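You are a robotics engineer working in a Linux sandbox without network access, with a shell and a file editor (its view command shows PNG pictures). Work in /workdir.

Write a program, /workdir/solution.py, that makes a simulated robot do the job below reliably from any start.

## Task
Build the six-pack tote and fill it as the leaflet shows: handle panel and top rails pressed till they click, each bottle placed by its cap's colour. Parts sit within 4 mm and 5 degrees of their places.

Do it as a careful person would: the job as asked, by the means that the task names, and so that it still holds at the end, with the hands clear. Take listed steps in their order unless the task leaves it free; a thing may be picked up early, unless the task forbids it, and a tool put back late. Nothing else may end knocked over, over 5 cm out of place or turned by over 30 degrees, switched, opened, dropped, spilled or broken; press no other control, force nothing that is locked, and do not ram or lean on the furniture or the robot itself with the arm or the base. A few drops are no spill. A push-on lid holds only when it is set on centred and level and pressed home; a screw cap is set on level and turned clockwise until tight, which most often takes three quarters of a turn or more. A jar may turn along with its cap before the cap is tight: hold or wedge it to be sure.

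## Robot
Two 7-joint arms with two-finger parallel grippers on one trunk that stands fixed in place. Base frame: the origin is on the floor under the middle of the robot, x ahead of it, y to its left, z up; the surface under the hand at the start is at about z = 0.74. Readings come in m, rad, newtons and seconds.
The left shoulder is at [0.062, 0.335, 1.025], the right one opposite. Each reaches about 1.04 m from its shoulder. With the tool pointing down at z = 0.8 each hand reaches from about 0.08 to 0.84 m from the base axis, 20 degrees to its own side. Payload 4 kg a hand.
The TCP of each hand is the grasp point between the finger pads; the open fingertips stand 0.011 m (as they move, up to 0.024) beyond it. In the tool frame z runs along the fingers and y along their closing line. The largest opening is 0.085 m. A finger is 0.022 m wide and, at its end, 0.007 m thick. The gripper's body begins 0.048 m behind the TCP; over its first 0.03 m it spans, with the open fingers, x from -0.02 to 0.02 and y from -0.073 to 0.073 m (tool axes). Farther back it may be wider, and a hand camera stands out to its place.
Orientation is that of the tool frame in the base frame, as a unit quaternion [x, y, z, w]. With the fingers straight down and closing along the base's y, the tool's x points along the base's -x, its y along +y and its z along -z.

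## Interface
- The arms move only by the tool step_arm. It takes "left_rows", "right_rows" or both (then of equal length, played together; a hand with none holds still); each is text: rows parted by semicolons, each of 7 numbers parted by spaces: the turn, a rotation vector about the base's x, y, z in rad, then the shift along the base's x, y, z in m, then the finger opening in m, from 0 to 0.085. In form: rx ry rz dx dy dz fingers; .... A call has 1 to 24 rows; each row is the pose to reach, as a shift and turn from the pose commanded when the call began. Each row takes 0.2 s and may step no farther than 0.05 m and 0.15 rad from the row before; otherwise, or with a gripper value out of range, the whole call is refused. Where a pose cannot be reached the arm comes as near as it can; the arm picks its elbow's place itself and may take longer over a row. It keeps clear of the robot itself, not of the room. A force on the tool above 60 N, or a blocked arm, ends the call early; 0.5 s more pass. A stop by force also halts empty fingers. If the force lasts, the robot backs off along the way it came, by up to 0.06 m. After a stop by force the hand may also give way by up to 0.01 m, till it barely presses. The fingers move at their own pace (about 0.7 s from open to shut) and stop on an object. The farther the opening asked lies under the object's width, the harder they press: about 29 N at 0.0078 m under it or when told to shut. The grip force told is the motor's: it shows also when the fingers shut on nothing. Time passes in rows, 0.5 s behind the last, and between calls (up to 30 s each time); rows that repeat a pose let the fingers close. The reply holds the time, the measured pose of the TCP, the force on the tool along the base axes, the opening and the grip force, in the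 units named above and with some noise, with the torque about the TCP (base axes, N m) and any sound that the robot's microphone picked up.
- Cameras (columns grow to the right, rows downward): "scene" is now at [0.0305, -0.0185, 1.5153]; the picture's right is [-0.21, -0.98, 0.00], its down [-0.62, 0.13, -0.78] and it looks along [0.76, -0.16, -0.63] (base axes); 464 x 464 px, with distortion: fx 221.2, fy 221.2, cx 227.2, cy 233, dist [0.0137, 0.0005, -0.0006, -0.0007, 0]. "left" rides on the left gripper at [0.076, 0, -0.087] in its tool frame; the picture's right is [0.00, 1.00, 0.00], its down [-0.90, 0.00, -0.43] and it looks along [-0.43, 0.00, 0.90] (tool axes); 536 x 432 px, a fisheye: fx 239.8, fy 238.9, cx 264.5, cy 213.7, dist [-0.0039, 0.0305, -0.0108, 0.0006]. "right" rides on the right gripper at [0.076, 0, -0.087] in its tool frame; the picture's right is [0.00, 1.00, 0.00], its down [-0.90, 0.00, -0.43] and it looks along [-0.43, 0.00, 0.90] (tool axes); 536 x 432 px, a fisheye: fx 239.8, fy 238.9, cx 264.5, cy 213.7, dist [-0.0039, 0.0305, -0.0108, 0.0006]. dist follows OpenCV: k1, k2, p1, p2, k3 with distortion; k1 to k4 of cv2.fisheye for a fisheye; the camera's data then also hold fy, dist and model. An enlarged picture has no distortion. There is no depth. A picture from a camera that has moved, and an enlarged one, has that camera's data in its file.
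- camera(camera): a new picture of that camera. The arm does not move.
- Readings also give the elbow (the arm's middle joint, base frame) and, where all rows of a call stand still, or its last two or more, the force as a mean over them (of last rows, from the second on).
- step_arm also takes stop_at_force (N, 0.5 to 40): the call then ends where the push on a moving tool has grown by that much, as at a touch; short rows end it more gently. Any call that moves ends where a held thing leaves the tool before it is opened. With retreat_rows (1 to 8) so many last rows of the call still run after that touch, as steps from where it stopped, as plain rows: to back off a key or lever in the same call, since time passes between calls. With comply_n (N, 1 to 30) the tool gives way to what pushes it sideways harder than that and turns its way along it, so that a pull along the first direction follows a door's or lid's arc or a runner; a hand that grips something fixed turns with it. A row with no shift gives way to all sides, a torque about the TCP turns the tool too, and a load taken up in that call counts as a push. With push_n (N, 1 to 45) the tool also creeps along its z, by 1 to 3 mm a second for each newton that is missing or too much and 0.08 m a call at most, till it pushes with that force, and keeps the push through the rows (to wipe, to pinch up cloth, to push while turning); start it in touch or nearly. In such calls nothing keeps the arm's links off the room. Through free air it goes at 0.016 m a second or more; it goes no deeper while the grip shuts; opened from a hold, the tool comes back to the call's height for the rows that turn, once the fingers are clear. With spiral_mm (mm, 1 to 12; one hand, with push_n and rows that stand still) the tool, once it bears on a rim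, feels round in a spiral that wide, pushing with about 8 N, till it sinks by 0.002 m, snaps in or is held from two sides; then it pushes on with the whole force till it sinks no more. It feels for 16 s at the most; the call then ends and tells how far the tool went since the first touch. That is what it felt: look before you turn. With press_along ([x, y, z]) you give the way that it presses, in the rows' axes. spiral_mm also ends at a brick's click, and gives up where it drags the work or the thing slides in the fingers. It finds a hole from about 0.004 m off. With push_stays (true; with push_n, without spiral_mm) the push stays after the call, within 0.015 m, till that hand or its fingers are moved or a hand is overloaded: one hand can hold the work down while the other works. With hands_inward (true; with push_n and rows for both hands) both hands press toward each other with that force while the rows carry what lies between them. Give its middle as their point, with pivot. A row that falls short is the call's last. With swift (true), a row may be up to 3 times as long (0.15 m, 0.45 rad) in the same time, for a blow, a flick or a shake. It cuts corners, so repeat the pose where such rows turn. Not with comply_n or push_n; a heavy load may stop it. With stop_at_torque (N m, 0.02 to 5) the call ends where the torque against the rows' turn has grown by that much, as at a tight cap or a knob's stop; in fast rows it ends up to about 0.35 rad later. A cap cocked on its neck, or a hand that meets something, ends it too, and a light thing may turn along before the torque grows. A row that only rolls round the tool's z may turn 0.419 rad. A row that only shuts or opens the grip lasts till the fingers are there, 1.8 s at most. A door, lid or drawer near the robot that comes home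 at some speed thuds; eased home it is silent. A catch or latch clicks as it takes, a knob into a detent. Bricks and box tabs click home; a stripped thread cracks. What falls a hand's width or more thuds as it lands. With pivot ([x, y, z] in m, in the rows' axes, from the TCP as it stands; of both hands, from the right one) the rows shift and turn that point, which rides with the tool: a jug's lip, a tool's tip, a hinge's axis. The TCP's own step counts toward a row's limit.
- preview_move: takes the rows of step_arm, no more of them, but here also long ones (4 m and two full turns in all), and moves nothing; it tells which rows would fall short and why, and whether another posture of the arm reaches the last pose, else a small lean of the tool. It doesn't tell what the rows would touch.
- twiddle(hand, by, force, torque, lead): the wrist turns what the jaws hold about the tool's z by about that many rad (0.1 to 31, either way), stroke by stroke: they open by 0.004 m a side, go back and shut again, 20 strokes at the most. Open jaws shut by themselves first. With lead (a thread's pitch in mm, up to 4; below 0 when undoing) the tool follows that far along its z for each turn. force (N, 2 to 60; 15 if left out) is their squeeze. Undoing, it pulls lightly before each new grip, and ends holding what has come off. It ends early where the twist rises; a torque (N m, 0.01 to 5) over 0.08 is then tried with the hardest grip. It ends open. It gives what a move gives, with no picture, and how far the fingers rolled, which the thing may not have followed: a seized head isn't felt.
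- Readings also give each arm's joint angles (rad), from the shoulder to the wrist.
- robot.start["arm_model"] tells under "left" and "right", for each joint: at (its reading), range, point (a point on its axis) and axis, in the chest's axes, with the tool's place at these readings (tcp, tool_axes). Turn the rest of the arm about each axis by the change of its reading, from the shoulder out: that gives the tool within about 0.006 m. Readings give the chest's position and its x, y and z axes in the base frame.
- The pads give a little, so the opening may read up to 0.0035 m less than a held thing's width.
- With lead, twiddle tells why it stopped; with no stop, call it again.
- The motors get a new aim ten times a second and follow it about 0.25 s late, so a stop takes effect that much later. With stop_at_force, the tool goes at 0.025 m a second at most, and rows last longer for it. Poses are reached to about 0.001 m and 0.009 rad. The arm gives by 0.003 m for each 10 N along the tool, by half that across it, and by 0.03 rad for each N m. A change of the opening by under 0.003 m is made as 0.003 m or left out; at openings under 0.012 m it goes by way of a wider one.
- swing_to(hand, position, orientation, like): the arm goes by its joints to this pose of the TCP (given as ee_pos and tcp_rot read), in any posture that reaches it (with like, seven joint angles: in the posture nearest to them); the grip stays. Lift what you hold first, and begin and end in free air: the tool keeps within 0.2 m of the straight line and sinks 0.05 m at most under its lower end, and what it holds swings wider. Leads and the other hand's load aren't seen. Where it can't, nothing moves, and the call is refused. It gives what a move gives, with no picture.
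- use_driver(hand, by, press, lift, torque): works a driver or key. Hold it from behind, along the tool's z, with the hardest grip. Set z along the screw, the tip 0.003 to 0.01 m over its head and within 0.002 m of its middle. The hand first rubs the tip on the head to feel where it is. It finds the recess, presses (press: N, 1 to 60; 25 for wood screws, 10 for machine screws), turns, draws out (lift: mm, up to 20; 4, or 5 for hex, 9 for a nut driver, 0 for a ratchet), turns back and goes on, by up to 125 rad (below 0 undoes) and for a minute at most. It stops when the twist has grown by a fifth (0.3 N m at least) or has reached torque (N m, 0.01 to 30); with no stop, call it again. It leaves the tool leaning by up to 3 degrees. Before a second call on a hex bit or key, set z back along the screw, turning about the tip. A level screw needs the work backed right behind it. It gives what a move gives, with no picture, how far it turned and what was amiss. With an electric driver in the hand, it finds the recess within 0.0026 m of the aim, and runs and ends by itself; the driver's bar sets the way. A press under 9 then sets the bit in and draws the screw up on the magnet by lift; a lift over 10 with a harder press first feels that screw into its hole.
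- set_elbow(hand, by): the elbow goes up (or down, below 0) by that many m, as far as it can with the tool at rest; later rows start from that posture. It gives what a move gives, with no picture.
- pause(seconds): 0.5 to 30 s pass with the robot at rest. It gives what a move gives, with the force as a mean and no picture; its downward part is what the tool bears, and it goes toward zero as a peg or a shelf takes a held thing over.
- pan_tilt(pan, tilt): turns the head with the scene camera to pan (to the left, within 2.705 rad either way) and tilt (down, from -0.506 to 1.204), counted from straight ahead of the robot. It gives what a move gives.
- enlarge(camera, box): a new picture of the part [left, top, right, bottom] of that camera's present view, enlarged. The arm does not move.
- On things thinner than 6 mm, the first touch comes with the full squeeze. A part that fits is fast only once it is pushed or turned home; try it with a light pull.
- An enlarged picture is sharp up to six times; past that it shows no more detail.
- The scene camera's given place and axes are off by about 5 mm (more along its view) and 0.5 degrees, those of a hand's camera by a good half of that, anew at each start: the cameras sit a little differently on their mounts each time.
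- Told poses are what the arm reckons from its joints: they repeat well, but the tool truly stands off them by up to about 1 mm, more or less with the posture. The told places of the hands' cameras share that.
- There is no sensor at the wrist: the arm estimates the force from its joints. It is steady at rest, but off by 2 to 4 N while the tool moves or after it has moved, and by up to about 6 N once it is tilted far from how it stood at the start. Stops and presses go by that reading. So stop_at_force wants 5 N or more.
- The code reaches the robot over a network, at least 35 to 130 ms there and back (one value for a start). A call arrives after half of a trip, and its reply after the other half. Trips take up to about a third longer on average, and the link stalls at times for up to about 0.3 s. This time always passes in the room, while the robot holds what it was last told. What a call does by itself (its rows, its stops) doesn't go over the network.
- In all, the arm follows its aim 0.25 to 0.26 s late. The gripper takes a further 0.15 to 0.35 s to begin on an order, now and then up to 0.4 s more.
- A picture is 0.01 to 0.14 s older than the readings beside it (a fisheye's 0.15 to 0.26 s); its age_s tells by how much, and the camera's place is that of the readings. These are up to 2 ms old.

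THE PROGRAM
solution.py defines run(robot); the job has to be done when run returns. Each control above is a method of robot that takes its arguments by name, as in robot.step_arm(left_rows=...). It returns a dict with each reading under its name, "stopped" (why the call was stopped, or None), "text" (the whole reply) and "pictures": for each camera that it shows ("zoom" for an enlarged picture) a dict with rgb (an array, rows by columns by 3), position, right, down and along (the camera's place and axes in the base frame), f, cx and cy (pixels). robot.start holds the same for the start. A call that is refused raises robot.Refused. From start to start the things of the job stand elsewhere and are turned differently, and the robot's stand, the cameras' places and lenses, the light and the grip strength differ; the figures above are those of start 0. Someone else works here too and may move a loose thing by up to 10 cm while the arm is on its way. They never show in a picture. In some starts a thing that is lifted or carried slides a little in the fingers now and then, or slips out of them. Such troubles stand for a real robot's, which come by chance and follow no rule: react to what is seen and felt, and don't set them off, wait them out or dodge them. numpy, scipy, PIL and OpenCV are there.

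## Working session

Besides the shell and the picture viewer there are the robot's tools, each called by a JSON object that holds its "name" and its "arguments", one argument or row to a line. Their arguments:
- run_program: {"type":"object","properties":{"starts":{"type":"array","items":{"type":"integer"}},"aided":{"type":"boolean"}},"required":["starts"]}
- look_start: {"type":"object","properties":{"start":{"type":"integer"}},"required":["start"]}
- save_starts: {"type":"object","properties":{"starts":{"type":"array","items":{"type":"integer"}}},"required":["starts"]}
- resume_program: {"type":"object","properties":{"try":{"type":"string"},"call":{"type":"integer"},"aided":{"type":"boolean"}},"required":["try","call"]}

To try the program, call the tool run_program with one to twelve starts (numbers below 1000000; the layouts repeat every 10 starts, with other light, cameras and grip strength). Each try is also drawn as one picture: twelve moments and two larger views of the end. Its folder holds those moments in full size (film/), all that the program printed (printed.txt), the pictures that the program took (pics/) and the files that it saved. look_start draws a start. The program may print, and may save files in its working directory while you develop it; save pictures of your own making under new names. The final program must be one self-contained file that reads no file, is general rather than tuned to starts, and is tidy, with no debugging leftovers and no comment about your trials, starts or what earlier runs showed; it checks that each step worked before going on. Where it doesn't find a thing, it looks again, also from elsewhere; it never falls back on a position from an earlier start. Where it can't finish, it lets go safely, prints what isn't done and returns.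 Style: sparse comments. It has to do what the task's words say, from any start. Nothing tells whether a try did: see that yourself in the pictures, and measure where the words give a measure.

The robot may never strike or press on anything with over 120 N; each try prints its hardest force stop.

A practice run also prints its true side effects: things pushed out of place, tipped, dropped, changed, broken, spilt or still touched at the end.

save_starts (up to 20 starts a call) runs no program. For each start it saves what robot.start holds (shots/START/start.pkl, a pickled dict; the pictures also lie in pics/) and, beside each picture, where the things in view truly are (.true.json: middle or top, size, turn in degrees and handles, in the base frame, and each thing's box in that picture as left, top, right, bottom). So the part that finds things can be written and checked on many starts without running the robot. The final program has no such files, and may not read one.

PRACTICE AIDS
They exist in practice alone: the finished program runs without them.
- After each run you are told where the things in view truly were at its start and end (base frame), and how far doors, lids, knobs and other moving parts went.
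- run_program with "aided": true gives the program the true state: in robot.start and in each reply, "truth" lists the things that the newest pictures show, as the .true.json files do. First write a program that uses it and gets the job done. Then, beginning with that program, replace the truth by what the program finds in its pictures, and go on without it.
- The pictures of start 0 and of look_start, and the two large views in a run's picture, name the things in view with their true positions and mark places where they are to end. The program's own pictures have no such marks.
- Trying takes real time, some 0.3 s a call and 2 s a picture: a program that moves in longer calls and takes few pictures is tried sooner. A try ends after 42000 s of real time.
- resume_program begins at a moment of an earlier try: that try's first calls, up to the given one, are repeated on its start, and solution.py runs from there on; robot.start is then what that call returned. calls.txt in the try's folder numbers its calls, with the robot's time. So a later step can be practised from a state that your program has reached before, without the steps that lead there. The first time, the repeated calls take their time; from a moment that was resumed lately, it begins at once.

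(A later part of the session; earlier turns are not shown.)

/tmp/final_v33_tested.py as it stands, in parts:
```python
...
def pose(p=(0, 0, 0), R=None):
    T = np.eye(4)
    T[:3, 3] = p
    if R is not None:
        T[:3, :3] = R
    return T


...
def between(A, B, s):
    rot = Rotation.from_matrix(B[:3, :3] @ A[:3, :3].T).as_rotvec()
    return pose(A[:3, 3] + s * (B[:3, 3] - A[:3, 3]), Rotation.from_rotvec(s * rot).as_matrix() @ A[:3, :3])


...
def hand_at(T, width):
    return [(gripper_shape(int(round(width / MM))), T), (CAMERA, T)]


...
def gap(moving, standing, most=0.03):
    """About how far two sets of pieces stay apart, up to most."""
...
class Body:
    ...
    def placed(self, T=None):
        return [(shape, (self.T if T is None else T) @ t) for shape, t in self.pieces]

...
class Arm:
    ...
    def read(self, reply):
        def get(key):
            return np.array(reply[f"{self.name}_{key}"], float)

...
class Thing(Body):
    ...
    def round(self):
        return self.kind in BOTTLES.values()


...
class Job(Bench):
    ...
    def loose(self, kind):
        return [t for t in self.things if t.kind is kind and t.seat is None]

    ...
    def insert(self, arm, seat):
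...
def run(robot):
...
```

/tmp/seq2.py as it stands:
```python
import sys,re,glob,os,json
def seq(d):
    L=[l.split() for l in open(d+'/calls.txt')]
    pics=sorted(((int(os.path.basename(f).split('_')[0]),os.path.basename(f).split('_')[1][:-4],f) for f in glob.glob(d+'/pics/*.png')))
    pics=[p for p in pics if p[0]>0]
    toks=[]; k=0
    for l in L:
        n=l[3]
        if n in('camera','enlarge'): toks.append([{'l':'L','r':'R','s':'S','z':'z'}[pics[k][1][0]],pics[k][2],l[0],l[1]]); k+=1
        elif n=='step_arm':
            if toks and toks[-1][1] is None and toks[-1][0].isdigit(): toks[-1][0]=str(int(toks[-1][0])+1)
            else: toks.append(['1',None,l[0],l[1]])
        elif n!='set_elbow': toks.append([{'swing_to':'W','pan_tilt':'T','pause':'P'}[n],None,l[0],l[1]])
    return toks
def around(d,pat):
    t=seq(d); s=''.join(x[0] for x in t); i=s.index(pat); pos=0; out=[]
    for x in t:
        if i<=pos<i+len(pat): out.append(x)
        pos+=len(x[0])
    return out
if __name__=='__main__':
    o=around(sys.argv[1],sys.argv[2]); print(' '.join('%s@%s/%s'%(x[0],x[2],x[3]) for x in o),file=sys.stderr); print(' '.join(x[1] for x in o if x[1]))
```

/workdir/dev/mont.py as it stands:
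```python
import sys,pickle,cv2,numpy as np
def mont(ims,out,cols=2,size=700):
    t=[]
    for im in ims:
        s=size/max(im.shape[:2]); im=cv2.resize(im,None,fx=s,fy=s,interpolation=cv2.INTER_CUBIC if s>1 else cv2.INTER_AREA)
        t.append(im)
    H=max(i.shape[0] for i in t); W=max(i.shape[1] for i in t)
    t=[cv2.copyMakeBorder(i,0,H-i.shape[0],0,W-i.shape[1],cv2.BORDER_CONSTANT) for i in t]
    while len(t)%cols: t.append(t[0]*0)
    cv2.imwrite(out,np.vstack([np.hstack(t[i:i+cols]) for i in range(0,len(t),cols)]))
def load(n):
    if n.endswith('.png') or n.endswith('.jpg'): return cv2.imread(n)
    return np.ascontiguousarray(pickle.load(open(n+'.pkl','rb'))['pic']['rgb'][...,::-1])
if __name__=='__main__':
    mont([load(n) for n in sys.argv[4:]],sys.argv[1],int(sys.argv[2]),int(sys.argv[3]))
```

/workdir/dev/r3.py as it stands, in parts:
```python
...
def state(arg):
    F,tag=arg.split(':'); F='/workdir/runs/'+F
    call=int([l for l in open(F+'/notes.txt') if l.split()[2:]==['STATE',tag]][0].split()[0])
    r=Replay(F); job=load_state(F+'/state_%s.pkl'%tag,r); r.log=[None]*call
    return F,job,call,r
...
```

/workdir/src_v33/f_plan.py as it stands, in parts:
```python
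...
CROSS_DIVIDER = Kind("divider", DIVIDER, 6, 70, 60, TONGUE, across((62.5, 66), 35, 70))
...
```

```bash
cd /workdir; sed -n 1,444p src/g_bench.py
```

```text
# ---------------------------------------------------------------- knowing where things are

ON_TABLE = spread(5, 5, 0.5, 0.1, 0.1, 3)
IN_RACK = spread(3, 0.7, 0.4, 0.6, 0.2, 0.4)
ANYHOW = spread(5, 5, 5, 4, 4, 4)
CAMERA_DOUBT = spread(0.6, 0.6, 0.8, 0.12, 0.12, 0.12)


def merit(body):
    """How well a fit explains the pictures."""
    return body.seen * (body.support - 0.45)


def lengthwise(T):
    """Guesses along a part, as its long edges match also where it is off that way."""
    return [T @ pose((x * MM, 0, 0)) for x in (0, -8, 8, -16, 16, -24, 24)]


class Bench:
    def __init__(self, robot):
        self.robot = robot
        self.arms = {name: Arm(robot, name) for name in HANDS}
        self.eyes = Eyes(robot, self.arms)
        self.things, self.lost, self.height = [], [], 0.74
        self.rng = np.random.default_rng(0)

    def family(self, thing):
        root = thing.base or thing
        return [root] + [t for t in self.things if t.base is root]

    def around(self, *but):
        """The table and everything on it or held over it, but for these things."""
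        return pieces_of(t for t in self.things if t not in but) + [(self.table, flat(0, 0, self.height - 5 * MM))]

    def other(self, arm):
        return next(a for a in self.arms.values() if a is not arm)

    def margins(self, points):
        """How far inside the table's rim some points lie."""
        return np.array([cv2.pointPolygonTest(self.rim, (float(p[0]), float(p[1])), True) for p in points])

    def on_table(self, points, margin):
        return self.margins(points) > margin

    def travel(self, arm, goal, speed=0.04):
        def peril(T):
            """A load falls the worse the higher it is, and the nearer the table's edge."""
            corners = apply(T @ arm.hold, arm.load.shape.box)
            height = max(corners[:, 2].min() - self.height, 0.035)
            return math.sqrt(height - 0.028) * (1 + 10 * math.exp(-self.margins([corners.mean(0), T[:3, 3]]).min() / (0.02 + 0.3 * height)))

        other = self.other(arm)
        if arm.swivel(goal) and not arm.load and not arm.swivel(arm.aim):
            self.park(other)
            self.park(arm)
            arm.swing(pose((*goal[:2, 3], self.height + 0.34), goal[:3, :3]), OUTWARD)
        stops = route(arm, goal, self.around(arm.load) + other.pieces(), peril)
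        if not stops and not other.resting:
            self.travel(other, other.rest)
            stops = route(arm, goal, self.around(arm.load) + other.pieces(), peril)
        if not stops:
            raise Trouble(f"the {arm.name} arm has no free way")
        for stop in stops:
            stopped = arm.move(stop, speed=speed)
            if not stopped and not arm.arrived:
                note("missed", arm.name, apart(arm.T, stop), stop, arm.q)
                stopped = arm.send([stop] * 3)
            if stopped or not arm.arrived:
                arm.aim = arm.T
                raise Trouble(f"the {arm.name} arm did not arrive: {stopped}")
            arm.raise_elbow()

    def park(self, arm):
        if not arm.resting:
            try:
                self.travel(arm, arm.rest)
            except Trouble:
                self.withdraw(arm)
        if arm.wound:
            arm.swing(arm.rest)

    def withdraw(self, arm):
        """Lifts a hand that has no straight way back well over everything, and swings it to rest."""
        arm.move(shifted(arm.aim, 0.03 * UP), speed=0.01, stop_at_force=10)
        for _ in range(8):
            if arm.T[2, 3] < self.height + 0.36:
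                arm.move(shifted(arm.aim, (-0.01 * (arm.T[0, 3] > 0.6), 0, 0.05)), speed=0.02, stop_at_force=10)
        arm.swing(arm.rest)

    def park_free(self):
        for arm in self.arms.values():
            if not arm.load:
                self.park(arm)

    def peer(self, arm, point, heading, lean, distance):
        """Points a hand's camera at a place, from as near to this direction as the arm has room for."""
        T = backed(pose(point, pointing(heading, lean)), distance)
        while arm.posture(T)[0] > LONGEST - 0.02:
            T = shifted(T, -0.01 * unit((arm.wrist(T) - arm.shoulder) * (1, 1, 0)))
        while gap(hand_at(T, WIDE), self.around(), 0.04) < 0.035:
            T = shifted(T, (-0.005, 0, 0.01))
        self.travel(arm, T)

    def vantage(self, arm, aims, marks, eyes, keep_free=()):
        """Brings a hand's camera to where it adds most to what other eyes see of some groups of points; tells whether it got there.

        Each aim is a target, with the hand's lean and its distance from there.
        """
        other = self.other(arm).pieces()
        things, options = pieces_of(self.things) + other, []
        seen = [[~hidden(eye, points, things, -0.7 * MM) for eye in eyes] for points in marks]
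        for (target, lean, distance), heading in product(aims, range(0, 360, 20)):
            T = pose(target, pointing(heading, lean)) @ pose((-0.03, 0, -distance))
            if arm.slack(T) > 0.02 and not arm.swivel(T):
                camera, mark = T @ self.eyes.riding[arm.name], -abs(arm.twist(T)) / 40
                for points, known in zip(marks, seen):
                    sight = unit(points - camera[:3, 3])
                    fresh = np.where(known, [np.linalg.norm(np.cross(sight, unit(points - eye)), axis=1) for eye in eyes], 1.3).min(0)
                    shown = ~hidden(camera[:3, 3], points, things + hand_at(T, arm.width)[:1], -0.7 * MM) & (sight @ camera[:3, 2] > 0.7)
                    mark += np.sqrt(np.sum(shown * fresh / np.linalg.norm(points - camera[:3, 3], axis=1)))
                options.append((mark, T))
        options.sort(key=lambda option: -option[0])
        for T in islice((T for _, T in options if gap(arm.pieces(T), self.around() + other + list(keep_free), 0.035) > 0.03), 8):
            if route(arm, T, self.around() + other):
                note("watch", T)
                try:
                    self.travel(arm, T)
                    return True
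                except Trouble:
                    self.park(arm)
        return False

    def find_table(self):
        view = self.eyes.look("scene")
        places = grid(np.array([0.8, 0]), 0.96, 0.012)
        points = np.c_[places, np.full(len(places), self.height)][np.abs(places[:, 0] - 0.8) < 0.5]
        self.eyes.balance(view, points)
        pixels = view.project(points)
        rgb = view.colours(pixels)
        blue = (view.likeness(rgb, "table") > 0.5) & (rgb[:, 0] < 230) & view.inside(pixels)
        mask = cv2.morphologyEx(blue.reshape(-1, 161).astype(np.uint8), cv2.MORPH_OPEN, np.ones((3, 3)))
        count, labels, stats, _ = cv2.connectedComponentsWithStats(cv2.dilate(mask, np.ones((5, 5))))
        if count < 2:
            raise Trouble("the table is not in view")
        self.outline(points[(labels * mask).ravel() == 1 + stats[1:, cv2.CC_STAT_AREA].argmax()])
        self.top = points[self.on_table(points, 0.01)]

    def outline(self, points):
        """Lays the table's rim round points of its top; the slab itself reaches a little farther."""
        middle, size, angle = cv2.minAreaRect(points[:, :2].astype(np.float32))
        self.rim, slab = (cv2.boxPoints((middle, np.add(size, more), angle)) for more in (0, 0.012))
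        self.table = Shape("table").solid([(*corner / MM, z) for corner in slab for z in (-40, 0)])

    def overview(self):
        corners = apply(flat(0, 0, self.height), self.table.hull)
        return self.eyes.look("scene", np.vstack([corners, corners + 0.15 * UP]))

    def seek(self, things, view, places, others):
        """Searches a view for things that move as one; tells how well they match."""
        body = Body(LEAFLET_FOOT, things[0].T) if things[0].pieces is LEAFLET else together(things)
        period = 1 if things[0].round else 360 if len(things) > 1 else 84 if body.pieces is LEAFLET_FOOT else 180
        yaws = yaw_of(body.T) + np.arange(-period / 2, period / 2, 6) + (period == 1) / 2
        match = search(body, view, places, yaws, others)
        put(things, body.T)
        return match

    def measure(self, things, views, doubt=ON_TABLE, reach=(6, 2, 1.2)):
        """Fits things that move as one; tells what share of their edges is found."""
        def fitted(T, view_doubt=None):
            body = Body(together(things).pieces, T, doubt * (1, 1, 1, 1, 1, 0.001) if things[0].round else doubt)
            return fit(views, [body], self.around(*things), reach, view_doubt if len(views) > 1 else None)[0]

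        body = fitted(things[0].T, CAMERA_DOUBT)
        if body.support < 0.85 and things[0].kind and not things[0].round and not things[0].fallen:
            other = max(map(fitted, lengthwise(things[0].T)), key=merit)
            if other.support > body.support + 0.1 and merit(other) > merit(body):
                note("LENGTHWISE", things[0].name, body.support, other.support, offset(things[0].T, other.T) / spread(1, 1, 1, 1, 1, 1))
                body = fitted(other.T, CAMERA_DOUBT)
        if body.support > 0.4:
            put(things, body.T)
        return body.support * (body.seen > 15)

    def locate(self, thing):
        """Finds a thing afresh with the scene camera, near where it last was."""
        things = self.family(thing)
        corners = together(things).corners()
        view = self.eyes.look("scene", corners, 0.04)
        before = things[0].T
        best = self.measure(things, [view], reach=(12, 4, 1.5)), things[0].T
        if best[0] < 0.75:
            places = grid(before[:3, 3], 0.132, 0.012)
            view = self.eyes.look("scene", corners, 0.14)
            if self.seek(things, view, places[self.on_table(places, 0)], self.around(*things)[:-1]) > 0.3:
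                support = self.measure(things, [self.eyes.look("scene", together(things).corners(), 0.02)])
                best = max(best, (support, things[0].T), key=lambda pair: pair[0])
        if best[0] < 0.8:
            note("located", things[0].name, best[0], best[1])
        put(things, best[1] if best[0] > 0.55 else before)
        return best[0] > 0.55

    def viewpoints(self):
        """Views of the table: from the head, then from each free hand."""
        yield self.overview()
        x, y, z = self.top.mean(0)
        for arm in self.arms.values():
            for aside, heading in ((0.4, 0), (0.1, -30)) if not arm.load else ():
                self.travel(arm, pose((x - 0.18, y + aside * arm.side, z + 0.4), pointing(heading * arm.side, 45)))
                yield self.eyes.look(arm.name)
            self.park_free()

    def hunt(self, things):
        """Searches the whole table for things that move as one."""
        before = things[0].T
        for view in self.viewpoints():
            if self.seek(things, view, self.taken(view), self.around(*things)[:-1]) > 0.3:
                if self.measure(things, [self.eyes.look(view.camera, together(things).corners(), 0.03)], reach=(12, 4, 1.5)) > 0.6:
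                    note("hunted", things[0].name, view.camera, things[0].T)
                    return True
        put(things, before)
        return False

    def taken(self, view):
        """The places on the table where a view shows something else than its top."""
        pixels = view.project(self.top)
        return self.top[(view.likeness(view.colours(pixels), "table") < 0.5) & view.inside(pixels), :2]

    def find(self, thing):
        self.park_free()
        if not (self.locate(thing) or self.hunt(self.family(thing))):
            raise Trouble(f"the {thing.name} is not to be seen")

    def match(self, thing, views, guesses, least=25):
        """Fits a part from several guesses of its pose and takes the best; tells what share of its edges is found."""
        def best_of(poses):
            bodies = [Body(thing.placed(inv(middle)), T, ANYHOW * (1, 1, 1, 1, 1, 0.001 if thing.round else 1)) for T in poses]
            marks = [merit(fit(views, [body], self.around(thing), (10, 3, 1.2))[0]) for body in bodies]
            note("marks", np.sort(np.round(marks))[::-1][:5], np.argmax(marks))
            return next(body for body, mark in zip(bodies, marks) if mark >= max(marks) - 0.04 * abs(max(marks)))

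        middle = pose(thing.shape.ball[0])
        best = best_of([T @ middle for T in guesses])
        if best.support < 0.85 and not thing.round:
            best = best_of(lengthwise(best.T))
        note("match", thing.name, best.support, best.seen, best.T)
        if best.support > 0.55 and best.seen > least:
            thing.T = best.T @ inv(middle)
            return best.support
        return 0

    def settle(self, thing, views):
        """Takes a part that is found nearly flat on a level top to lie exactly on it."""
        T = levelled(thing.T, thing.shape.ball[0])
        points = apply(T, (thing.shape.skin[0] - thing.shape.ball[0]) * (0.9, 0, 0.85) + thing.shape.ball[0])
        depths = Relief(self.around(thing), self.height).rise(points[:, None]) + thing.shape.hull[:, 1].max()
        if abs(thing.T[2, 1]) > 0.998 and abs(depths.max()) < 4 * MM and np.median(depths) > depths.max() - MM and not thing.round:
            thing.T = raised(T, depths.max())
            self.measure([thing], views, spread(2, 0.2, 2, 0.1, 1, 0.1), (2, 1.2))

    def read_name(self, slat, views):
        """Turns the pose of a name slat over if its lettering, whose small letters lie below the middle, is upside down."""
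        upright = 0
        for view in views:
            eye = apply(inv(slat.T), view.T[:3, 3])
            rows = apply(slat.T, np.array([[(x, 3 * np.sign(eye[1]), 16 + side * z) for x in range(-60, 61, 2) for z in (4.5, 6)]
                                           for side in (-1, 1)]) * MM)
            shown = np.all([view.inside(view.project(row)) & ~hidden(view.T[:3, 3], row, self.around(slat) + view.blockers, MM)
                            for row in rows], 0)
            low, high = (view.colours(view.project(rows))[..., 0] * shown).sum(1) + 300
            upright += (low - high) / (low + high) * max(abs(unit(eye)[1]) - 0.3, 0)
        note("lettering", upright)
        if upright < -0.03:
            slat.T = tilted(slat.T, slat.shape.ball[0], 180)

    def lose(self, thing):
        thing.base = thing.seat = thing.bound = None
        thing.fallen, thing.fitted = True, False
        self.things.remove(thing)
        self.lost.append(thing)

    def track(self, thing):
        """Finds how a part has come to rest after a fall."""
        shape, known, overview, fell_at = thing.shape, self.around(), self.overview(), thing.T
        relief, views = Relief(known, self.height), []
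        likely = [thing.origin] + landings(shape, fell_at, relief)
        for trace, least in ((thing.trace, 4e-4), (thing.trace, 4e-4), (thing.trace, np.inf), ((), 4e-4)):
            clues = [Clues(overview, shape.colour, known, *trace)] + [Clues(view, shape.colour, known) for view in views]
            guess = rummage(shape, clues, relief, self.rng, likely)[:1]
            spot = apply(guess[0] if guess and coverage(shape, clues, guess) > least else fell_at, shape.ball[0])
            spot[2] = min(spot[2], self.height + 0.06)
            box = spot + np.array(list(product((-0.13, 0.13), (-0.13, 0.13), (-0.03, 0.06))))
            fresh = [self.eyes.look("scene", box)]
            marks = [relief.ground(grid(spot, 0.12, 0.016))] + [apply(T, shape.wires[::3]) for T in likely[:2]]
            for arm in self.arms.values():
                with suppress(Trouble):
                    if not (views and self.vantage(arm, product([(*spot[:2], self.height + 0.06)], (5, 20, 35, 48), (0.24, 0.3)),
                                                   marks, [view.T[:3, 3] for view in views + fresh])):
                        self.peer(arm, spot, -45 * arm.side, 22, 0.22)
                    fresh.append(self.eyes.look(arm.name, box))
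                self.park(arm)
            clues += [Clues(view, shape.colour, known) for view in fresh]
            views += fresh
            guesses = [T @ flip for T in rummage(shape, clues, relief, self.rng, likely) for flip in shape.unlike]
            support = self.match(thing, views, likely + guesses, 80)
            if support > 0.8 or support > 0.65 and coverage(shape, clues, [thing.T]) > 8e-4:
                self.match(thing, views, [thing.T @ flip for flip in shape.unlike])
                self.settle(thing, views)
                note("TRACKED", thing.name, thing.T, coverage(shape, clues, [thing.T]) * 1e4)
                thing.T = max((thing.T @ flip for flip in shape.flips[0]), key=lambda T: T[2, 2])
                if thing.kind is NAMED:
                    self.read_name(thing, views)
                if (thing.kind is TOP_RAIL or thing.round) and thing.T[2, 2] > 0.995 and thing.T[2, 3] < self.height + 4 * MM:
                    thing.T, thing.fallen = flat(*thing.T[:2, 3], self.height, yaw_of(thing.T)), False
                self.lost.remove(thing)
                return self.things.append(thing)
            thing.T = fell_at
        raise Trouble(f"the {thing.name} is not to be seen")

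    def review(self):
        """Looks whether the things still stand where they did, and finds those that do not."""
        self.park_free()
        if self.lost:
            self.locate(self.floor)
            tote = self.family(self.floor)
            view = self.eyes.look("scene", together(tote).corners())
            locked = any(thing.kind is HANDLE_PANEL and thing.fitted for thing in tote)
            for thing in () if locked else tote[1:]:
                body = Body(thing.pieces, thing.T, spread(1.5, 1.5, 1, 1, 1, 1))
                fit([view], [body], self.around(thing), (4, 1.5), spacing=4)
                note("still", thing.name, body.support, body.seen)
                if body.support < 0.3 and body.seen > 60:
                    self.lose(thing)
        view = self.overview()
        for thing in self.at_rest():
            if not thing.base:
                things = self.family(thing)
                body = together(things, ON_TABLE * 0.3)
                fit([view], [body], self.around(*things), (2,), spacing=3)
                if body.support < 0.72 and body.seen > 25:
                    if not self.locate(thing) and thing.kind and body.support < 0.4:
                        self.lose(thing)
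                    if thing in self.lost or apart(thing.origin, thing.T)[0] > 5:
                        note("MOVED", thing.name, thing in self.lost, body.support, thing.origin, thing.T)
        for thing in self.lost[:]:
            self.track(thing)
        for thing in self.at_rest():
            thing.origin, thing.trace = thing.T, (view, thing.placed())

    def at_rest(self):
        return [t for t in self.things if not t.fallen and all(t is not arm.load for arm in self.arms.values())]

    def read_cap(self, bottle):
        rim = apply(bottle.T, [about(2, a) @ (r * MM, 0, z * MM) for a in np.arange(16) * np.pi / 8 for r, z in ((9, 228), (14, 226))])
        view = self.eyes.look("scene", rim)
        r, g, b = np.log(view.colours(view.project(rim)) / view.white + 4).mean(0)
        hues = {"yellow": (r + g) / 2 - b, "red": 1.3 * (r - g), "blue": b - r}
        bottle.kind = BOTTLES[max(hues, key=hues.get)]
        if bottle.name != bottle.kind.name or sorted(hues.values())[1] > 0.7 * max(hues.values()):
            note("CAP", bottle.name, hues)
        bottle.name, bottle.pieces = bottle.kind.name, bottle_pieces(bottle.shape.colour)

    def survey(self):
        self.things = []
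        for arm in self.arms.values():
            arm.send([shifted(arm.aim, s * ((0.42, 0.3 * arm.side, 1.15) - arm.aim[:3, 3])) for s in np.linspace(0, 1, 15)[1:]])
            arm.swing(arm.rest)
        self.find_table()
        x, y, z = self.top.mean(0) - self.eyes.place("scene")[:3, 3]
        self.robot.pan_tilt(pan=np.arctan2(y, x), tilt=np.arctan2(-z, np.hypot(x, y)))
        self.find_table()

        def rack(name, shape, kinds, pitch, foot):
            base = Thing(name, shape, level)
            return [base] + [part(kind, level @ flat(0, (i - (len(kinds) - 1) / 2) * pitch, foot, 0), base)
                             for i, kind in enumerate(kinds)]

        level = flat(*self.top.mean(0))
        self.floor = Thing("floor", FLOOR, shifted(level, FLOOR_HEIGHT * MM * UP))
        self.leaflet = Thing("leaflet", LEAFLET, level)
        groups = [rack("panel rack", PANEL_RACK, [CROSS_DIVIDER] * 2 + [END_PANEL] * 2 + [HANDLE_PANEL], 0.038, 0.018),
                  rack("slat rack", SLAT_RACK, [PLAIN] * 2 + [NAMED] * 2 + [PLAIN] * 2, 0.034, 0.006), [self.floor], [self.leaflet]]
        groups += [[part(kind, level)] for kind in 2 * list(BOTTLES.values()) + 2 * [TOP_RAIL]]
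        view = self.overview()
        for things in groups:
            if self.seek(things, view, self.taken(view), pieces_of(self.things)) < 0.3 and not self.hunt(things):
                raise Trouble(f"a {things[0].name} is not to be seen")
            self.things += things
        for things in groups:
            if things[0] is not self.leaflet and self.measure(things, [view], reach=(12, 4, 1.5)) < 0.65 and not self.hunt(things):
                raise Trouble(f"a {things[0].name} is not to be seen")
        self.floor.T = self.floor.T @ flat(0, 0, 0, wrap(yaw_of(self.floor.T), 180) - yaw_of(self.floor.T))
        self.calibrate()
        for thing, *_ in groups:
            self.find(thing)
            if thing.round:
                self.read_cap(thing)

    def calibrate(self):
        """Looks at the floor from several sides to learn how the cameras sit on their mounts."""
        sightings = []

        def sight(view):
            self.eyes.balance(view, self.top)
            body = Body(FLOOR, self.floor.T, spread(10, 10, 8, 1, 1, 2))
            fit([view], [body], self.around(self.floor), (20, 6, 2, 1.2))
            if body.support > 0.6 and body.seen > 40:
                sightings.append((view, body))

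        sight(self.eyes.look("scene", self.floor.corners(), 0.03))
        seen_from = self.eyes.place("scene")
        for arm in self.arms.values():
            for heading, lean, height in ((20 * arm.side - 20, 45, 0.14), (-95 * arm.side, 25, 0.17), (-20 * arm.side, 10, 0.17)):
                self.peer(arm, self.floor.T[:3, 3], heading, lean, height)
                sight(self.eyes.look(arm.name))
            self.park(arm)
        if any(sum(view.camera == name for view, _ in sightings) < 2 for name in HANDS):
            raise Trouble("the hand cameras do not find the floor")
        T = self.eyes.calibrate(sightings, self.floor.T)
        self.height = T[2, 3] - FLOOR_HEIGHT * MM
        change = self.eyes.place("scene") @ inv(seen_from)
        for thing in self.things:
            if not thing.base:
                to = change @ thing.T
                put(self.family(thing), flat(*to[:2, 3], self.height, yaw_of(to)))
        self.outline(apply(change, np.c_[self.rim, np.full(4, self.height)]))
        self.floor.T = flat(*T[:3, 3], yaw_of(T))
        note("calibrated", self.floor.T, *[np.r_[m[:3] / MM, m[3:] / DEG] for m in self.eyes.mount.values()])

    def read_leaflet(self):
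        """The cap colours of the plan from above, far row first, each row from the left."""
        for _ in range(3):
            spots = apply(self.leaflet.T @ LEANING, [(x * MM, 0, z * MM) for z in (61.6, 30.2) for x in (-97.5, -125.7, -154)])
            view = self.eyes.look("scene", spots, 0.04)
            maps = np.dstack([cv2.GaussianBlur(view.likeness(view.image, c), (0, 0), 2) for c in CAPS])
            shifts = grid(np.zeros(2), 30, 2)
            marks = view.colours(view.project(spots) + shifts[:, None], maps)
            marks = marks[marks.max(2).sum(1).argmax()]
            colours = [CAPS[i] for i in marks.argmax(1)]
            note("leaflet", colours, marks.max(1))
            if marks.max(1).min() > 0.3 and sorted(colours) == sorted(2 * CAPS):
                return colours
            self.locate(self.leaflet)
        raise Trouble("the leaflet cannot be read")
```

```bash
cd /workdir; cat dev/m1.py | head -70; cat dev/r3.py; python3 - <<'E'
import pickle,numpy as np
L=pickle.load(open('runs/050_start171/log.pkl','rb'))
print(L.keys())
for k,v in L.items():
    if k!='start': print(k,type(v),len(v))
E
```

```text
RESUME, LAST = None, 99
def main(robot):
    if RESUME:
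        jobs = [load_state('/workdir/runs/%s.pkl' % r, robot) for r in RESUME]
        def off(j):
            if 'left_ee_pos' in robot.start: return sum(np.abs(j.arms[h].T[:3, 3] - robot.start[h + '_ee_pos']).sum() for h in HANDS)
            return min(np.linalg.norm(j.eyes.place(h)[:3, 3] - p['position']) for h in j.eyes.lens for p in robot.start['pictures'].values())
        job = min(jobs, key=off); note('resumed', [off(j) for j in jobs]); upgrade(job)
    else:
        job = Job(robot); job.prepare(); job.done = 0; save_state(job, 0)
    while job.missing() and job.done < LAST:
        before_step(job)
        job.persist(job.fit_next); job.done = len(job.steps) - len(job.missing()); save_state(job, job.done)
        if not job.missing(): job.persist(job.inspect)
    job.let_go()
    note('DONE'); job.eyes.look('scene', together(job.family(job.floor)).corners(), 0.03)
def before_step(job): pass
def upgrade(job):
    if not hasattr(job, 'lost'): job.lost, job.rng = [], np.random.default_rng(0)
    for t in job.things:
        for k, v in dict(fallen=False, fitted=t.seat is not None, trace=(), bound=None).items(): t.__dict__.setdefault(k, v)
    for t in job.things + job.lost:
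        if t.__dict__.get('origin') is None: t.origin = t.trace[1][0][1] if t.trace else t.T
    job.table.colour = "table"; job.trouble = None; job.barred = []
    for t in job.things + job.lost: t.__dict__.pop('shape', None)
_persist, _errs = Job.persist, [0]
def persist(self, step):
    seen = []
    def once():
        if len(seen) > 5 and len(set(seen[-6:])) == 1: raise RuntimeError('gave up: ' + seen[-1])
        try: return step()
        except Trouble as e:
            seen.append(str(e)); _errs[0] += 1
            if not isinstance(e, Slipped) and not isinstance(self.robot, Replay): save_state(self, 'e%d' % _errs[0])
            raise
    return _persist(self, once)
Job.persist = persist
Replay = globals().get('Replay', type(None))
_review = Job.review
def review(self):
    if not self.lost or isinstance(self.robot, Replay): return _review(self)
    self.park_free(); _errs[0] += 1; save_state(self, 'l%d' % _errs[0]); _review(self); save_state(self, 't%d' % _errs[0])
Job.review = review
_upgrade = upgrade
def upgrade(job):
    _upgrade(job)
    for a in job.arms.values(): a.rest = pose((0.47, 0.77 * a.side, 1.12), pointing(42 * a.side, 18))
# r3.py RUN_startS:lK ... : replays the first look after a loss, shows clues
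exec(open('/workdir/dev/top.py').read())
import sys,re
def state(arg):
    F,tag=arg.split(':'); F='/workdir/runs/'+F
    call=int([l for l in open(F+'/notes.txt') if l.split()[2:]==['STATE',tag]][0].split()[0])
    r=Replay(F); job=load_state(F+'/state_%s.pkl'%tag,r); r.log=[None]*call
    return F,job,call,r
if __name__=='__main__' and len(sys.argv)>1 and sys.argv[0].endswith('r3.py'):
    ims=[]
    for arg in sys.argv[1:]:
        F,job,call,r=state(arg); thing=job.lost[-1]
        pics=[i+1 for i in range(call,call+14) if r.all[i][2]['pictures']]
        vs=views_at(F,job,pics); print([(c,v.camera) for c,v in zip(pics,vs)])
        ov=[v for v in vs if v.camera=='scene'][2 if len(job.family(job.floor))>0 else 0]
        c=Clues(ov,thing.shape.colour,job.around(),*thing.trace)
        box=apply(thing.T,thing.shape.hull)
        ims+=[crop(thing.trace[0],box,40,400),crop(ov,box,40,400)]
        ov.picture=dict(ov.picture,rgb=(np.clip(c.votes*127+128,0,255)/1.3*ov.white.mean()).astype(np.uint8)[...,None].repeat(3,2)); ims.append(crop(ov,box,40,400))
    mont(ims,'/tmp/m.png',3,330)
dict_keys(['start', 'log'])
log <class 'list'> 586
```

```bash
cd /workdir; cat > /tmp/at.py <<'E'
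import sys
sys.path.insert(0,'/tmp')
from seq2 import seq
t=seq(sys.argv[1]); want=sys.argv[2:]
print(' '.join(x[1] for x in t if x[1] and x[2] in want))
E
python3 - <<'E'
import sys
sys.path.insert(0,'/tmp')
from seq2 import seq
print(' '.join('%s@%s'%(x[0],x[2]) for x in seq('/workdir/runs/050_start171') if 268<=int(x[2])<=352))
E
python3 dev/mont.py /tmp/ev.png 3 560 $(python3 /tmp/at.py runs/050_start171 277 295 304 307 310 350)
```

```text
z@269 z@270 z@271 z@272 3@273 L@276 z@277 15@278 z@293 z@294 z@295 z@296 z@297 z@298 z@299 z@300 z@301 z@302 z@303 z@304 z@305 1@306 L@307 2@308 R@310 1@311 z@312 z@313 1@314 L@315 3@316 R@319 2@320 z@322 2@323 z@325 3@326 z@329 1@330 z@331 2@332 z@334 4@335 z@340 1@341 z@342 2@343 z@345 4@346 z@350 1@351 z@352
```

```bash
cd /workdir; python3 - <<'E'
import pickle,numpy as np
L=pickle.load(open('runs/050_start171/log.pkl','rb'))['log']
for i in range(277,290):
    n,a,r=L[i][:3]
    if n=='step_arm': print(i+1,r['t'],len(a.get('left_rows','').split(';')),np.round(r['left_ee_pos'],3),r['left_ft_force'],r['left_gripper_width'],r['stopped'])
    else: print(i+1,n)
E
python3 - <<'E'
import sys
sys.path.insert(0,'/tmp')
from seq2 import seq
import subprocess
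t={x[2]:x[1] for x in seq('/workdir/runs/050_start171') if x[1]}
subprocess.run(['python3','/workdir/dev/mont.py','/tmp/ev.png','3','500']+[t[k] for k in ('277','296','305','307','310','350')])
E
```

```text
278 405.1 2 [0.678 0.07  0.868] [2.0, -0.5, 2.8] 0.0192 None
279 407.5 9 [0.678 0.071 0.828] [1.0, 0.2, 2.5] 0.0192 None
280 408.9 2 [0.678 0.071 0.828] [1.0, 0.2, 3.0] 0.006 None
281 410.5 5 [0.677 0.071 0.858] [1.3, 0.1, 0.7] 0.006 None
282 416.7 5 [0.738 0.066 0.93 ] [2.5, 0.9, -0.5] 0.006 None
283 417.9 3 [0.761 0.036 0.926] [0.3, 3.1, 3.7] 0.006 None
284 419.3 4 [ 0.759 -0.052  0.911] [0.5, 3.8, 3.3] 0.0072 None
285 420.5 3 [ 0.754 -0.077  0.86 ] [0.2, 0.6, 2.3] 0.0 stopped in row 3 (left hand): the held thing left the tool; the commanded pose is now the measured one
286 421.5 2 [ 0.754 -0.077  0.86 ] [0.0, 0.3, 1.9] 0.0 None
287 422.9 2 [ 0.754 -0.077  0.86 ] [-0.1, 0.4, 1.8] 0.012 None
288 424.7 6 [ 0.754 -0.078  0.91 ] [1.0, -0.6, 3.2] 0.012 None
289 426.5 4 [ 0.734 -0.078  0.99 ] [1.9, 0.3, 1.8] 0.012 None
290 429.5 12 [0.602 0.346 1.055] [1.1, 0.4, 1.6] 0.012 None
```

View /tmp/ev.png

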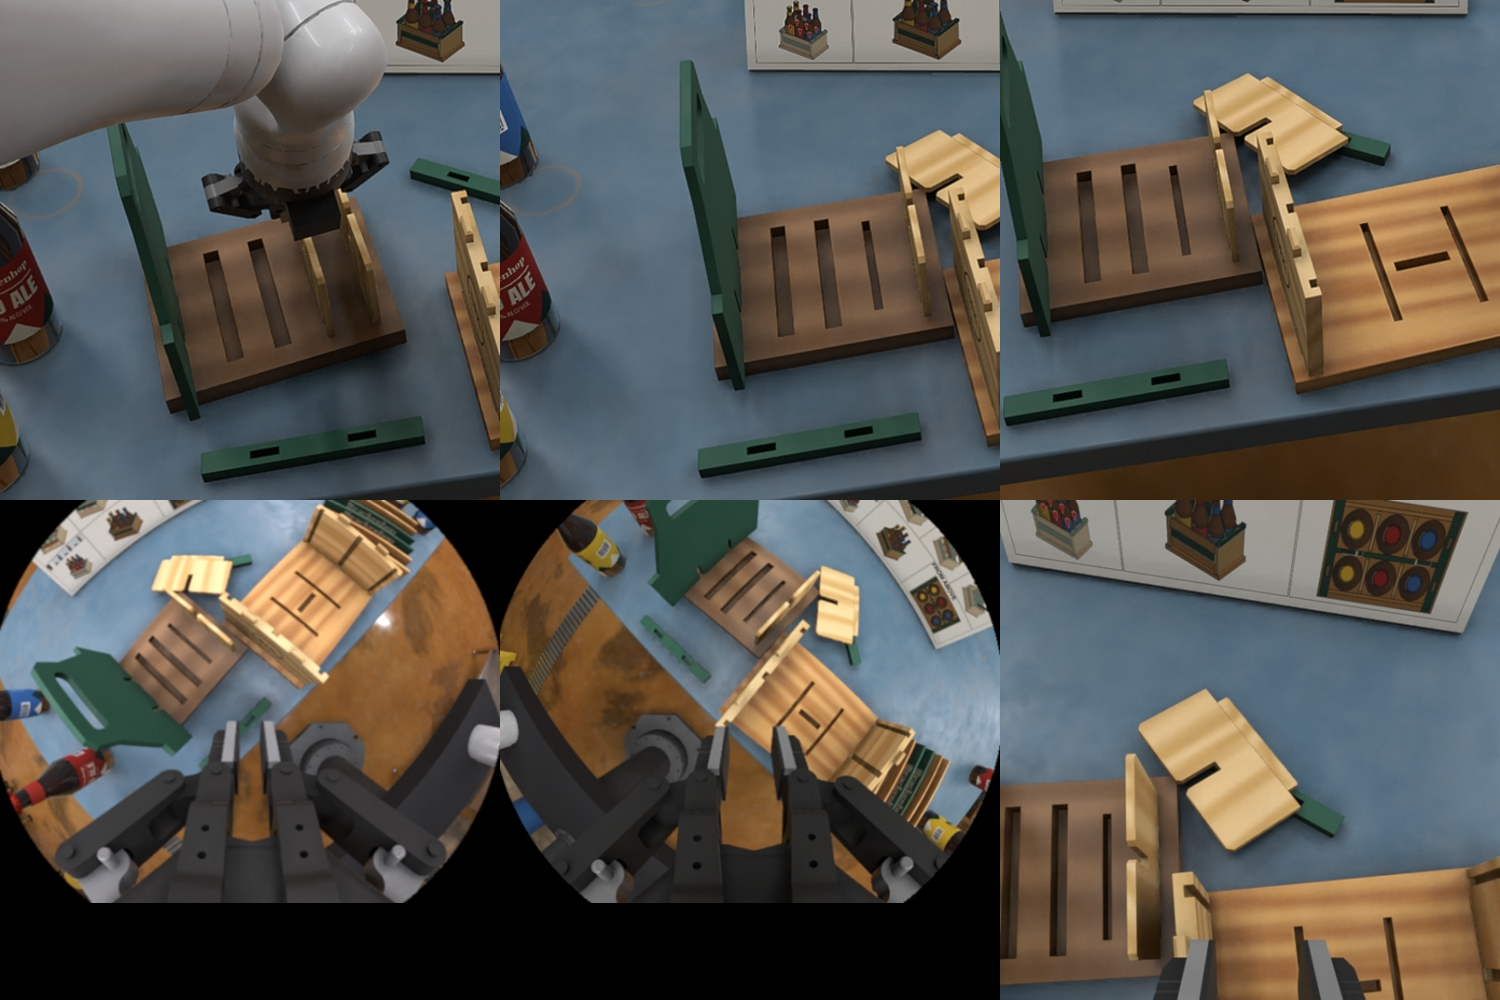

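```bash
cd /workdir; grep -n "def route" -A95 src/f_plan.py | head -150; cat > /tmp/t6.py <<'E'
exec(open('/workdir/dev/r3.py').read().split("if __name__")[0])
F,job,call,r=state('050_start171:2')
L=r.all
def P(i): x=L[i-1][2]; return pose(x['left_ee_pos'],Rotation.from_quat(x['left_tcp_rot']).as_matrix())
d=min(job.loose(CROSS_DIVIDER),key=lambda t:np.linalg.norm(t.T[:3,3]-P(280)[:3,3])); hold=inv(P(280))@d.T
print('grasp',inv(hold))
for i in range(281,285):
    for s in (0,.25,.5,.75):
        T=between(P(i),P(i+1),s)
        print(i,s,np.round((T@hold)[:3,3]*1000),'load %.0f hand %.0f'%(gap(d.placed(T@hold),job.around(d),.1)*1000,gap(hand_at(T,.006),job.around(d),.1)*1000))
E
python3 /tmp/t6.py 2>&1 | tail -25
```

```text
196:def route(arm, goal, obstacles, peril=None):
197-    """Poses by which an arm gets to a goal with room for its hand and its load; None if there is no way.
198-
199-    Peril tells how much harm it would do if the load fell from a tool pose.
200-    """
201-    plenty, tier = (0.016, 0.012) if arm.load else (0.02, 0.04)
202-    sags = [] if not arm.load else [0, 0.012] if arm.load.round else [0]
203-
204-    def room(T):
205-        load = [piece for sag in sags for piece in arm.load.placed(raised(T @ arm.hold, -sag))]
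206-        return arm.elbow_room(T, obstacles, gap(hand_at(T, max(arm.opening, arm.width)) + load, obstacles, plenty))
207-
208-    def spare(stops, floor, care=1):
209-        least = plenty
210-        legs = [arm.way(A, B, np.linspace(0, 1, int(care * arm.length(A, B) / 0.02) + 2)[1:]) for A, B in zip(stops, stops[1:])]
211-        poses = [T for leg in legs for T in leg]
212-        if min(slack(T) for T in poses) < min(8 * MM * (care - 1), reach) - 4 * MM:
213-            return -1
214-        for i in np.random.default_rng(0).permutation(len(poses)):
215-            T = poses[i]
216-            allowed = min(tight + 0.1 * care * np.linalg.norm((T - end)[:2, 3]) for tight, end in ends)
217-            least = min(least, room(T) + max(plenty - allowed, 0))
218-            if least <= floor:
219-                break
220-        return least
221-
222-    def over(T, height, pull):
223-        T = pose((*T[:2, 3], max(height, T[2, 3])), T[:3, :3])
224-        for _ in range(15):
225-            if arm.posture(T)[0] < LONGEST - 0.005:
226-                break
227-            T = shifted(T, 0.01 * pull)
228-        return T
229-
230-    def slack(T):
231-        return max(arm.slack(T, swivel) for swivel in swivels)
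232-
233-    def stake(stops):
234-        return sum(0.003 + arm.length(A, B) * np.mean([peril(T) for T in arm.way(A, B, (0.1, 0.35, 0.65, 0.9))]) for A, B in zip(stops, stops[1:]))
235-
236-    def along(stops, share):
237-        share = np.clip(share, 0, len(stops) - 1.000001)
238-        return arm.way(*stops[int(share):int(share) + 2], [share % 1])[0]
239-
240-    def bent(stops, least):
241-        """The same way, bent bit by bit to where less is at stake."""
242-        rng = np.random.default_rng(0)
243-        for size in np.linspace(0.07, 0.015, 400):
244-            i = rng.integers(len(stops) - 1)
245-            old = stops[i:i + rng.integers(2, 6)]
246-            shares = range(1, len(old) - 1) if rng.random() < 0.3 else np.sort(rng.uniform(0, len(old) - 1, rng.integers(3)))
247-            *step, lead = rng.normal(size=4) * size * (1, 1, 1, 8) * (rng.random(4) < ((0, 0, 1, 0) if arm.load.round else (0.6, 0.3, 0.7, 0.3)))
248-            new = [old[0], *(pose(along(old, s)[:3, 3] + step, along(old, s + lead)[:3, :3]) for s in shares), old[-1]]
249-            if stake(new) < stake(old) - 1e-4 and spare(new, least, 2.5) > least:
250-                stops[i:i + len(old)] = new
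251-        return stops[1:]
252-
253-    def at_height(height):
254-        """Straight ways and bent ones; a load may also turn early or late, and does not swerve toward the table's edge."""
255-        for pull in (0, -30 * arm.side, 30 * arm.side):
256-            A, B = (over(T, height, turn("z", pull) @ (-1, 0, 0)) for T in (start, goal))
257-            yield [A, B, goal]
258-            middle = (A + B)[:2, 3] / 2
259-            places = [middle + (ahead, 0) for ahead in (-0.08, 0.08)]
260-            if arm.load:
261-                places = [np.maximum(place, (min(A[0, 3], B[0, 3]), -1)) for place in [middle] + places] + [(A[0, 3], B[1, 3]), (B[0, 3], A[1, 3])]
262-            for T, place in product(arm.way(A, B, (0.5, 0, 1) if arm.load else [0.5]), places) if not pull else ():
263-                yield [A, over(pose((*place, (A + B)[2, 3] / 2), T[:3, :3]), height, -np.eye(3)[0]), B, goal]
264-
265-    def by_joints():
266-        """Ways on which the wrist's joints turn evenly, for where a straight one would leave their range."""
267-        rng = np.random.default_rng(0)
268-        for lift in np.linspace(0, 0.3, 60):
269-            swivel = max(swivels)
270-            a, b = (np.r_[arm.wrist(T), arm.posture(T, swivel)[2][4:]] for T in (start, goal))
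271-            a, b, c, d = a, *(q + np.r_[lift * (UP - rng.random() * unit(q[:3] - arm.shoulder)), 0, 0, 0] for q in (a, b)), b
272-            middle = (b + c) / 2 + lift * rng.normal(size=6) * (0.3, 0.3, 0.1, 1, 1, 1)
273-            steps = [q for p, r in zip((a, b, middle, c), (b, middle, c, d))
274-                     for q in np.linspace(p, r, int(np.abs(r - p) @ (5, 5, 5, 1.5, 1.5, 0.7)) + 2)[1:]]
275-            yield [arm.tool(q[:3], *q[3:], swivel) for q in steps[:-1]] + [goal]
276-
277-    def by_chance():
278-        """Ways found by growing a tree of free legs from each end, toward ever higher places picked by chance."""
279-        rng, trees = np.random.default_rng(0), ([[start]], [[goal]])
280-        for most in np.linspace(0.1, 0.35, 700):
281-            share = np.clip(rng.uniform(-0.15, 1.15), 0, 1)
282-            T = arm.way(start, goal, [share])[0]
283-            if 0 < share < 1:
284-                T[:2, 3] += rng.normal(size=2) * 0.07
285-                T[0, 3] = max(T[0, 3], min(start[0, 3], goal[0, 3]) - 0.02)
286-                T[:3, :3] = arm.way(start, goal, [np.clip(share + rng.normal() / 3, 0, 1)])[0][:3, :3]
287-            T = over(T, T[2, 3] + most * rng.random(), -np.eye(3)[0])
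288-            nearest = [sorted(tree, key=lambda way: np.abs(way[-1] - T).sum(0) @ (0.1, 0.1, 0.1, 1))[:2] for tree in trees]
289-            legs = [next(([way + [T]] for way in ways if free([way[-1], T])), []) for ways in nearest]
290-            for tree, leg in zip(trees, legs):
291-                tree += leg
grasp [[ 0.87 -0.    0.5  -0.02]
 [-0.   -1.   -0.    0.  ]
 [ 0.5   0.   -0.87  0.07]
 [ 0.    0.    0.    1.  ]]
281 0 [697.  75. 788.] load 18 hand 19
281 0.25 [713.  74. 806.] load 28 hand 20
281 0.5 [728.  73. 824.] load 23 hand 33
281 0.75 [743.  72. 842.] load 19 hand 44
282 0 [758.  70. 860.] load 21 hand 56
282 0.25 [764.  63. 859.] load 20 hand 58
282 0.5 [770.  55. 858.] load 19 hand 54
282 0.75 [776.  48. 857.] load 17 hand 56
283 0 [781.  40. 856.] load 16 hand 54
283 0.25 [781.  18. 852.] load 26 hand 53
283 0.5 [780.  -4. 849.] load 31 hand 48
283 0.75 [780. -26. 845.] load 29 hand 57
284 0 [779. -49. 841.] load 25 hand 61
284 0.25 [778. -55. 828.] load 23 hand 52
284 0.5 [777. -62. 816.] load 22 hand 44
284 0.75 [775. -68. 803.] load 20 hand 37
```

```bash
cd /workdir; sed -n 291,325p src/f_plan.py; python3 - <<'E'
import glob,re,numpy as np
n=0
for f in sorted(glob.glob('runs/046_*/notes.txt')+glob.glob('runs/050_*/notes.txt')+glob.glob('runs/030_*/notes.txt')):
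    cur=None
    for l in open(f):
        w=l.split()
        if w[2]=='PLAN': cur=' '.join(w[3:5]); n+=1
        if w[2]=='DROP': print(f[5:17],w[0],'DROP',' '.join(w[3:])[:70]); cur=None
        if w[2]=='sight' and cur:
            v=np.array(re.findall(r'\[([^\]]*)\]',l)[1].split(),float)
            if np.abs(v[:3]).max()>3.5 or np.abs(v[3:]).max()>2.5 or float(w[5])<.78: print(f[5:17],w[0],cur,w[5],v)
            cur=None
print(n)
E
```

```text
                tree += leg
            if all(legs):
                stops = legs[0][0] + legs[1][0][-2::-1]
                for i in range(len(stops) - 2, 0, -1):
                    if free([stops[i - 1], stops[i + 1]]):
                        del stops[i]
                yield stops[1:]

    def free(stops):
        return spare(stops, 0.6 * plenty) > 0.6 * plenty

    def tidy(stops):
        return [B for A, B in zip([start] + stops, stops) if B is goal or max(apart(A, B)) > 1]

    start = arm.aim
    swivels = {0, arm.swivel(start), arm.swivel(goal)}
    reach = min(slack(start), slack(goal))
    ends = [(room(T), T) for T in (start, goal)]
    if ends[1][0] < -2 * MM:
        return None
    ways = chain([[goal]], *map(at_height, min(start[2, 3], goal[2, 3]) + np.arange(0, 0.45, tier)))
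    best, most = None, 0.002
    for stops in ways:
        least = spare([start] + tidy(stops), most)
        if least > most:
            best, most = stops, least
            if least > 0.85 * plenty:
                break
    if not best:
        return next((tidy(stops) for stops in chain(by_joints(), by_chance()) if free([start] + tidy(stops))), None)
    return tidy(bent([start] + tidy(best), 0.87 * plenty) if arm.load and len(best) > 2 else best)


def midair(holds, load, obstacles, level, eye):
    """A cost and a pose in the air at which two arms, each given with its grasp, reach a part that the first does not hide; or None."""
030_start110 480 name slat 0.94 [ 1.07 -0.08 -3.64  0.71  0.64  0.01]
030_start110 532 name slat 0.86 [ 0.58 -0.13 -3.58  0.63  0.63  0.19]
030_start110 931 blue-capped bottle 0.77 [ 0.   -0.17 -0.21 -0.14  0.23 -0.  ]
030_start110 1026 yellow-capped bottle 0.91 [-0.05 -0.57 -3.51  0.43 -0.13 -0.  ]
030_start110 1074 blue-capped bottle 0.82 [-2.05 -0.33 -4.39  0.01 -0.84 -0.  ]
030_start111 169 end panel 0.95 [-0.19  0.34 -6.19  0.06  0.69 -0.01]
030_start111 702 DROP plain slat [685.2 -520.1 775.3|0.58 -0.08 -159.68] 0.00
030_start111 733 DROP plain slat [684.6 -522.2 772.9|2.62 -0.19 -159.95] 0.00
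030_start111 823 DROP top rail [803.7 -201.4 793.5|0.10 -0.02 33.31] 0.00
030_start111 984 DROP red-capped bottle [688.8 311.3 769.4|-0.04 -0.11 0.10] 28.90
030_start112 386 handle panel 0.70 [-0.77  0.16  0.49  0.19 -0.37 -0.18]
030_start113 148 DROP end panel [650.2 100.3 859.0|0.01 0.04 -43.12] 0.00
030_start113 234 end panel 0.93 [ 1.87 -0.61  0.3   0.38  4.69 -0.1 ]
030_start113 949 yellow-capped bottle 0.92 [ 0.58 -0.12 -5.15  0.22 -0.39 -0.  ]
030_start114 413 plain slat 0.81 [ 0.97  0.6  -3.81  0.36  0.07  0.17]
030_start114 743 top rail 0.94 [ 1.7  -0.73 -0.87 -0.12  3.38  0.26]
030_start114 873 red-capped bottle 0.84 [-4.46  2.63 -2.49 -0.49 -2.07 -0.  ]
030_start116 214 end panel 0.42 [-2.45  0.22  0.48  0.24  1.2   0.83]
030_start116 627 plain slat 0.82 [  1.66   0.37 -10.87   0.64   0.24   0.11]
030_start117 347 handle panel 0.26 [-6.93  0.52 -0.05  0.38  1.58  0.35]
030_start117 609 name slat 0.88 [-1.34 -0.34 -3.61 -0.64 -0.17  0.05]
030_start117 972 DROP blue-capped bottle [577.7 -660.8 769.8|0.04 0.07 -0.26] 29.20
030_start119 483 DROP name slat [700.3 -362.7 779.7|-0.48 0.06 26.52] 0.00
046_start150 1044 blue-capped bottle 0.75 [-0.69 -0.62  0.8   0.07 -0.33 -0.  ]
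046_start151 1005 yellow-capped bottle 0.91 [-0.23  0.   -5.51  0.76 -0.43  0.  ]
046_start151 1196 DROP blue-capped bottle [841.2 261.7 814.9|-0.27 -0.07 -4.42] 0.00Traceback (most recent call last):
  File "<stdin>", line 7, in <module>
IndexError: list index out of range
```

```bash
cd /workdir; python3 - <<'E'
import glob,re,numpy as np
n=0
for f in sorted(glob.glob('runs/046_*/notes.txt')+glob.glob('runs/050_*/notes.txt')):
    cur=None
    for l in open(f):
        w=l.split()
        if len(w)<3: continue
        if w[2]=='PLAN': cur=' '.join(w[3:5]); n+=1
        if w[2]=='MOVED' and 'leaflet' not in l: print(f[5:17],l.strip()[:150])
        if w[2]=='DROP': cur=None
        if w[2]=='sight' and cur:
            v=np.array(re.findall(r'\[([^\]]*)\]',l)[1].split(),float)
            if (np.abs(v[:3]).max()>5 or np.abs(v[3:]).max()>2.5 or float(w[5])<.7): print(f[5:17],w[0],cur,w[5],v)
            cur=None
print(n)
E
```

```text
046_start151 1005 yellow-capped bottle 0.91 [-0.23  0.   -5.51  0.76 -0.43  0.  ]
050_start171 298  433 MOVED panel rack False 0.18 [690.0 112.2 739.8|-0.06 0.02 11.73] [698.8 60.6 739.2|-0.00 0.04 3.32]
050_start171 303  433 MOVED top rail True 0.24 [784.8 -90.8 739.6|0.00 -0.00 58.33] [784.8 -90.8 739.6|0.00 -0.00 58.33]
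050_start174 156 end panel 0.92 [ 0.59 -0.09 -6.81  0.05  0.42  0.14]
050_start176 729 top rail 0.96 [-1.21 -0.41 -1.69 -0.05 -2.81 -0.17]
050_start187 185 end panel 0.94 [ 2.21 -0.22  1.66 -0.11  4.77  0.26]
401
```

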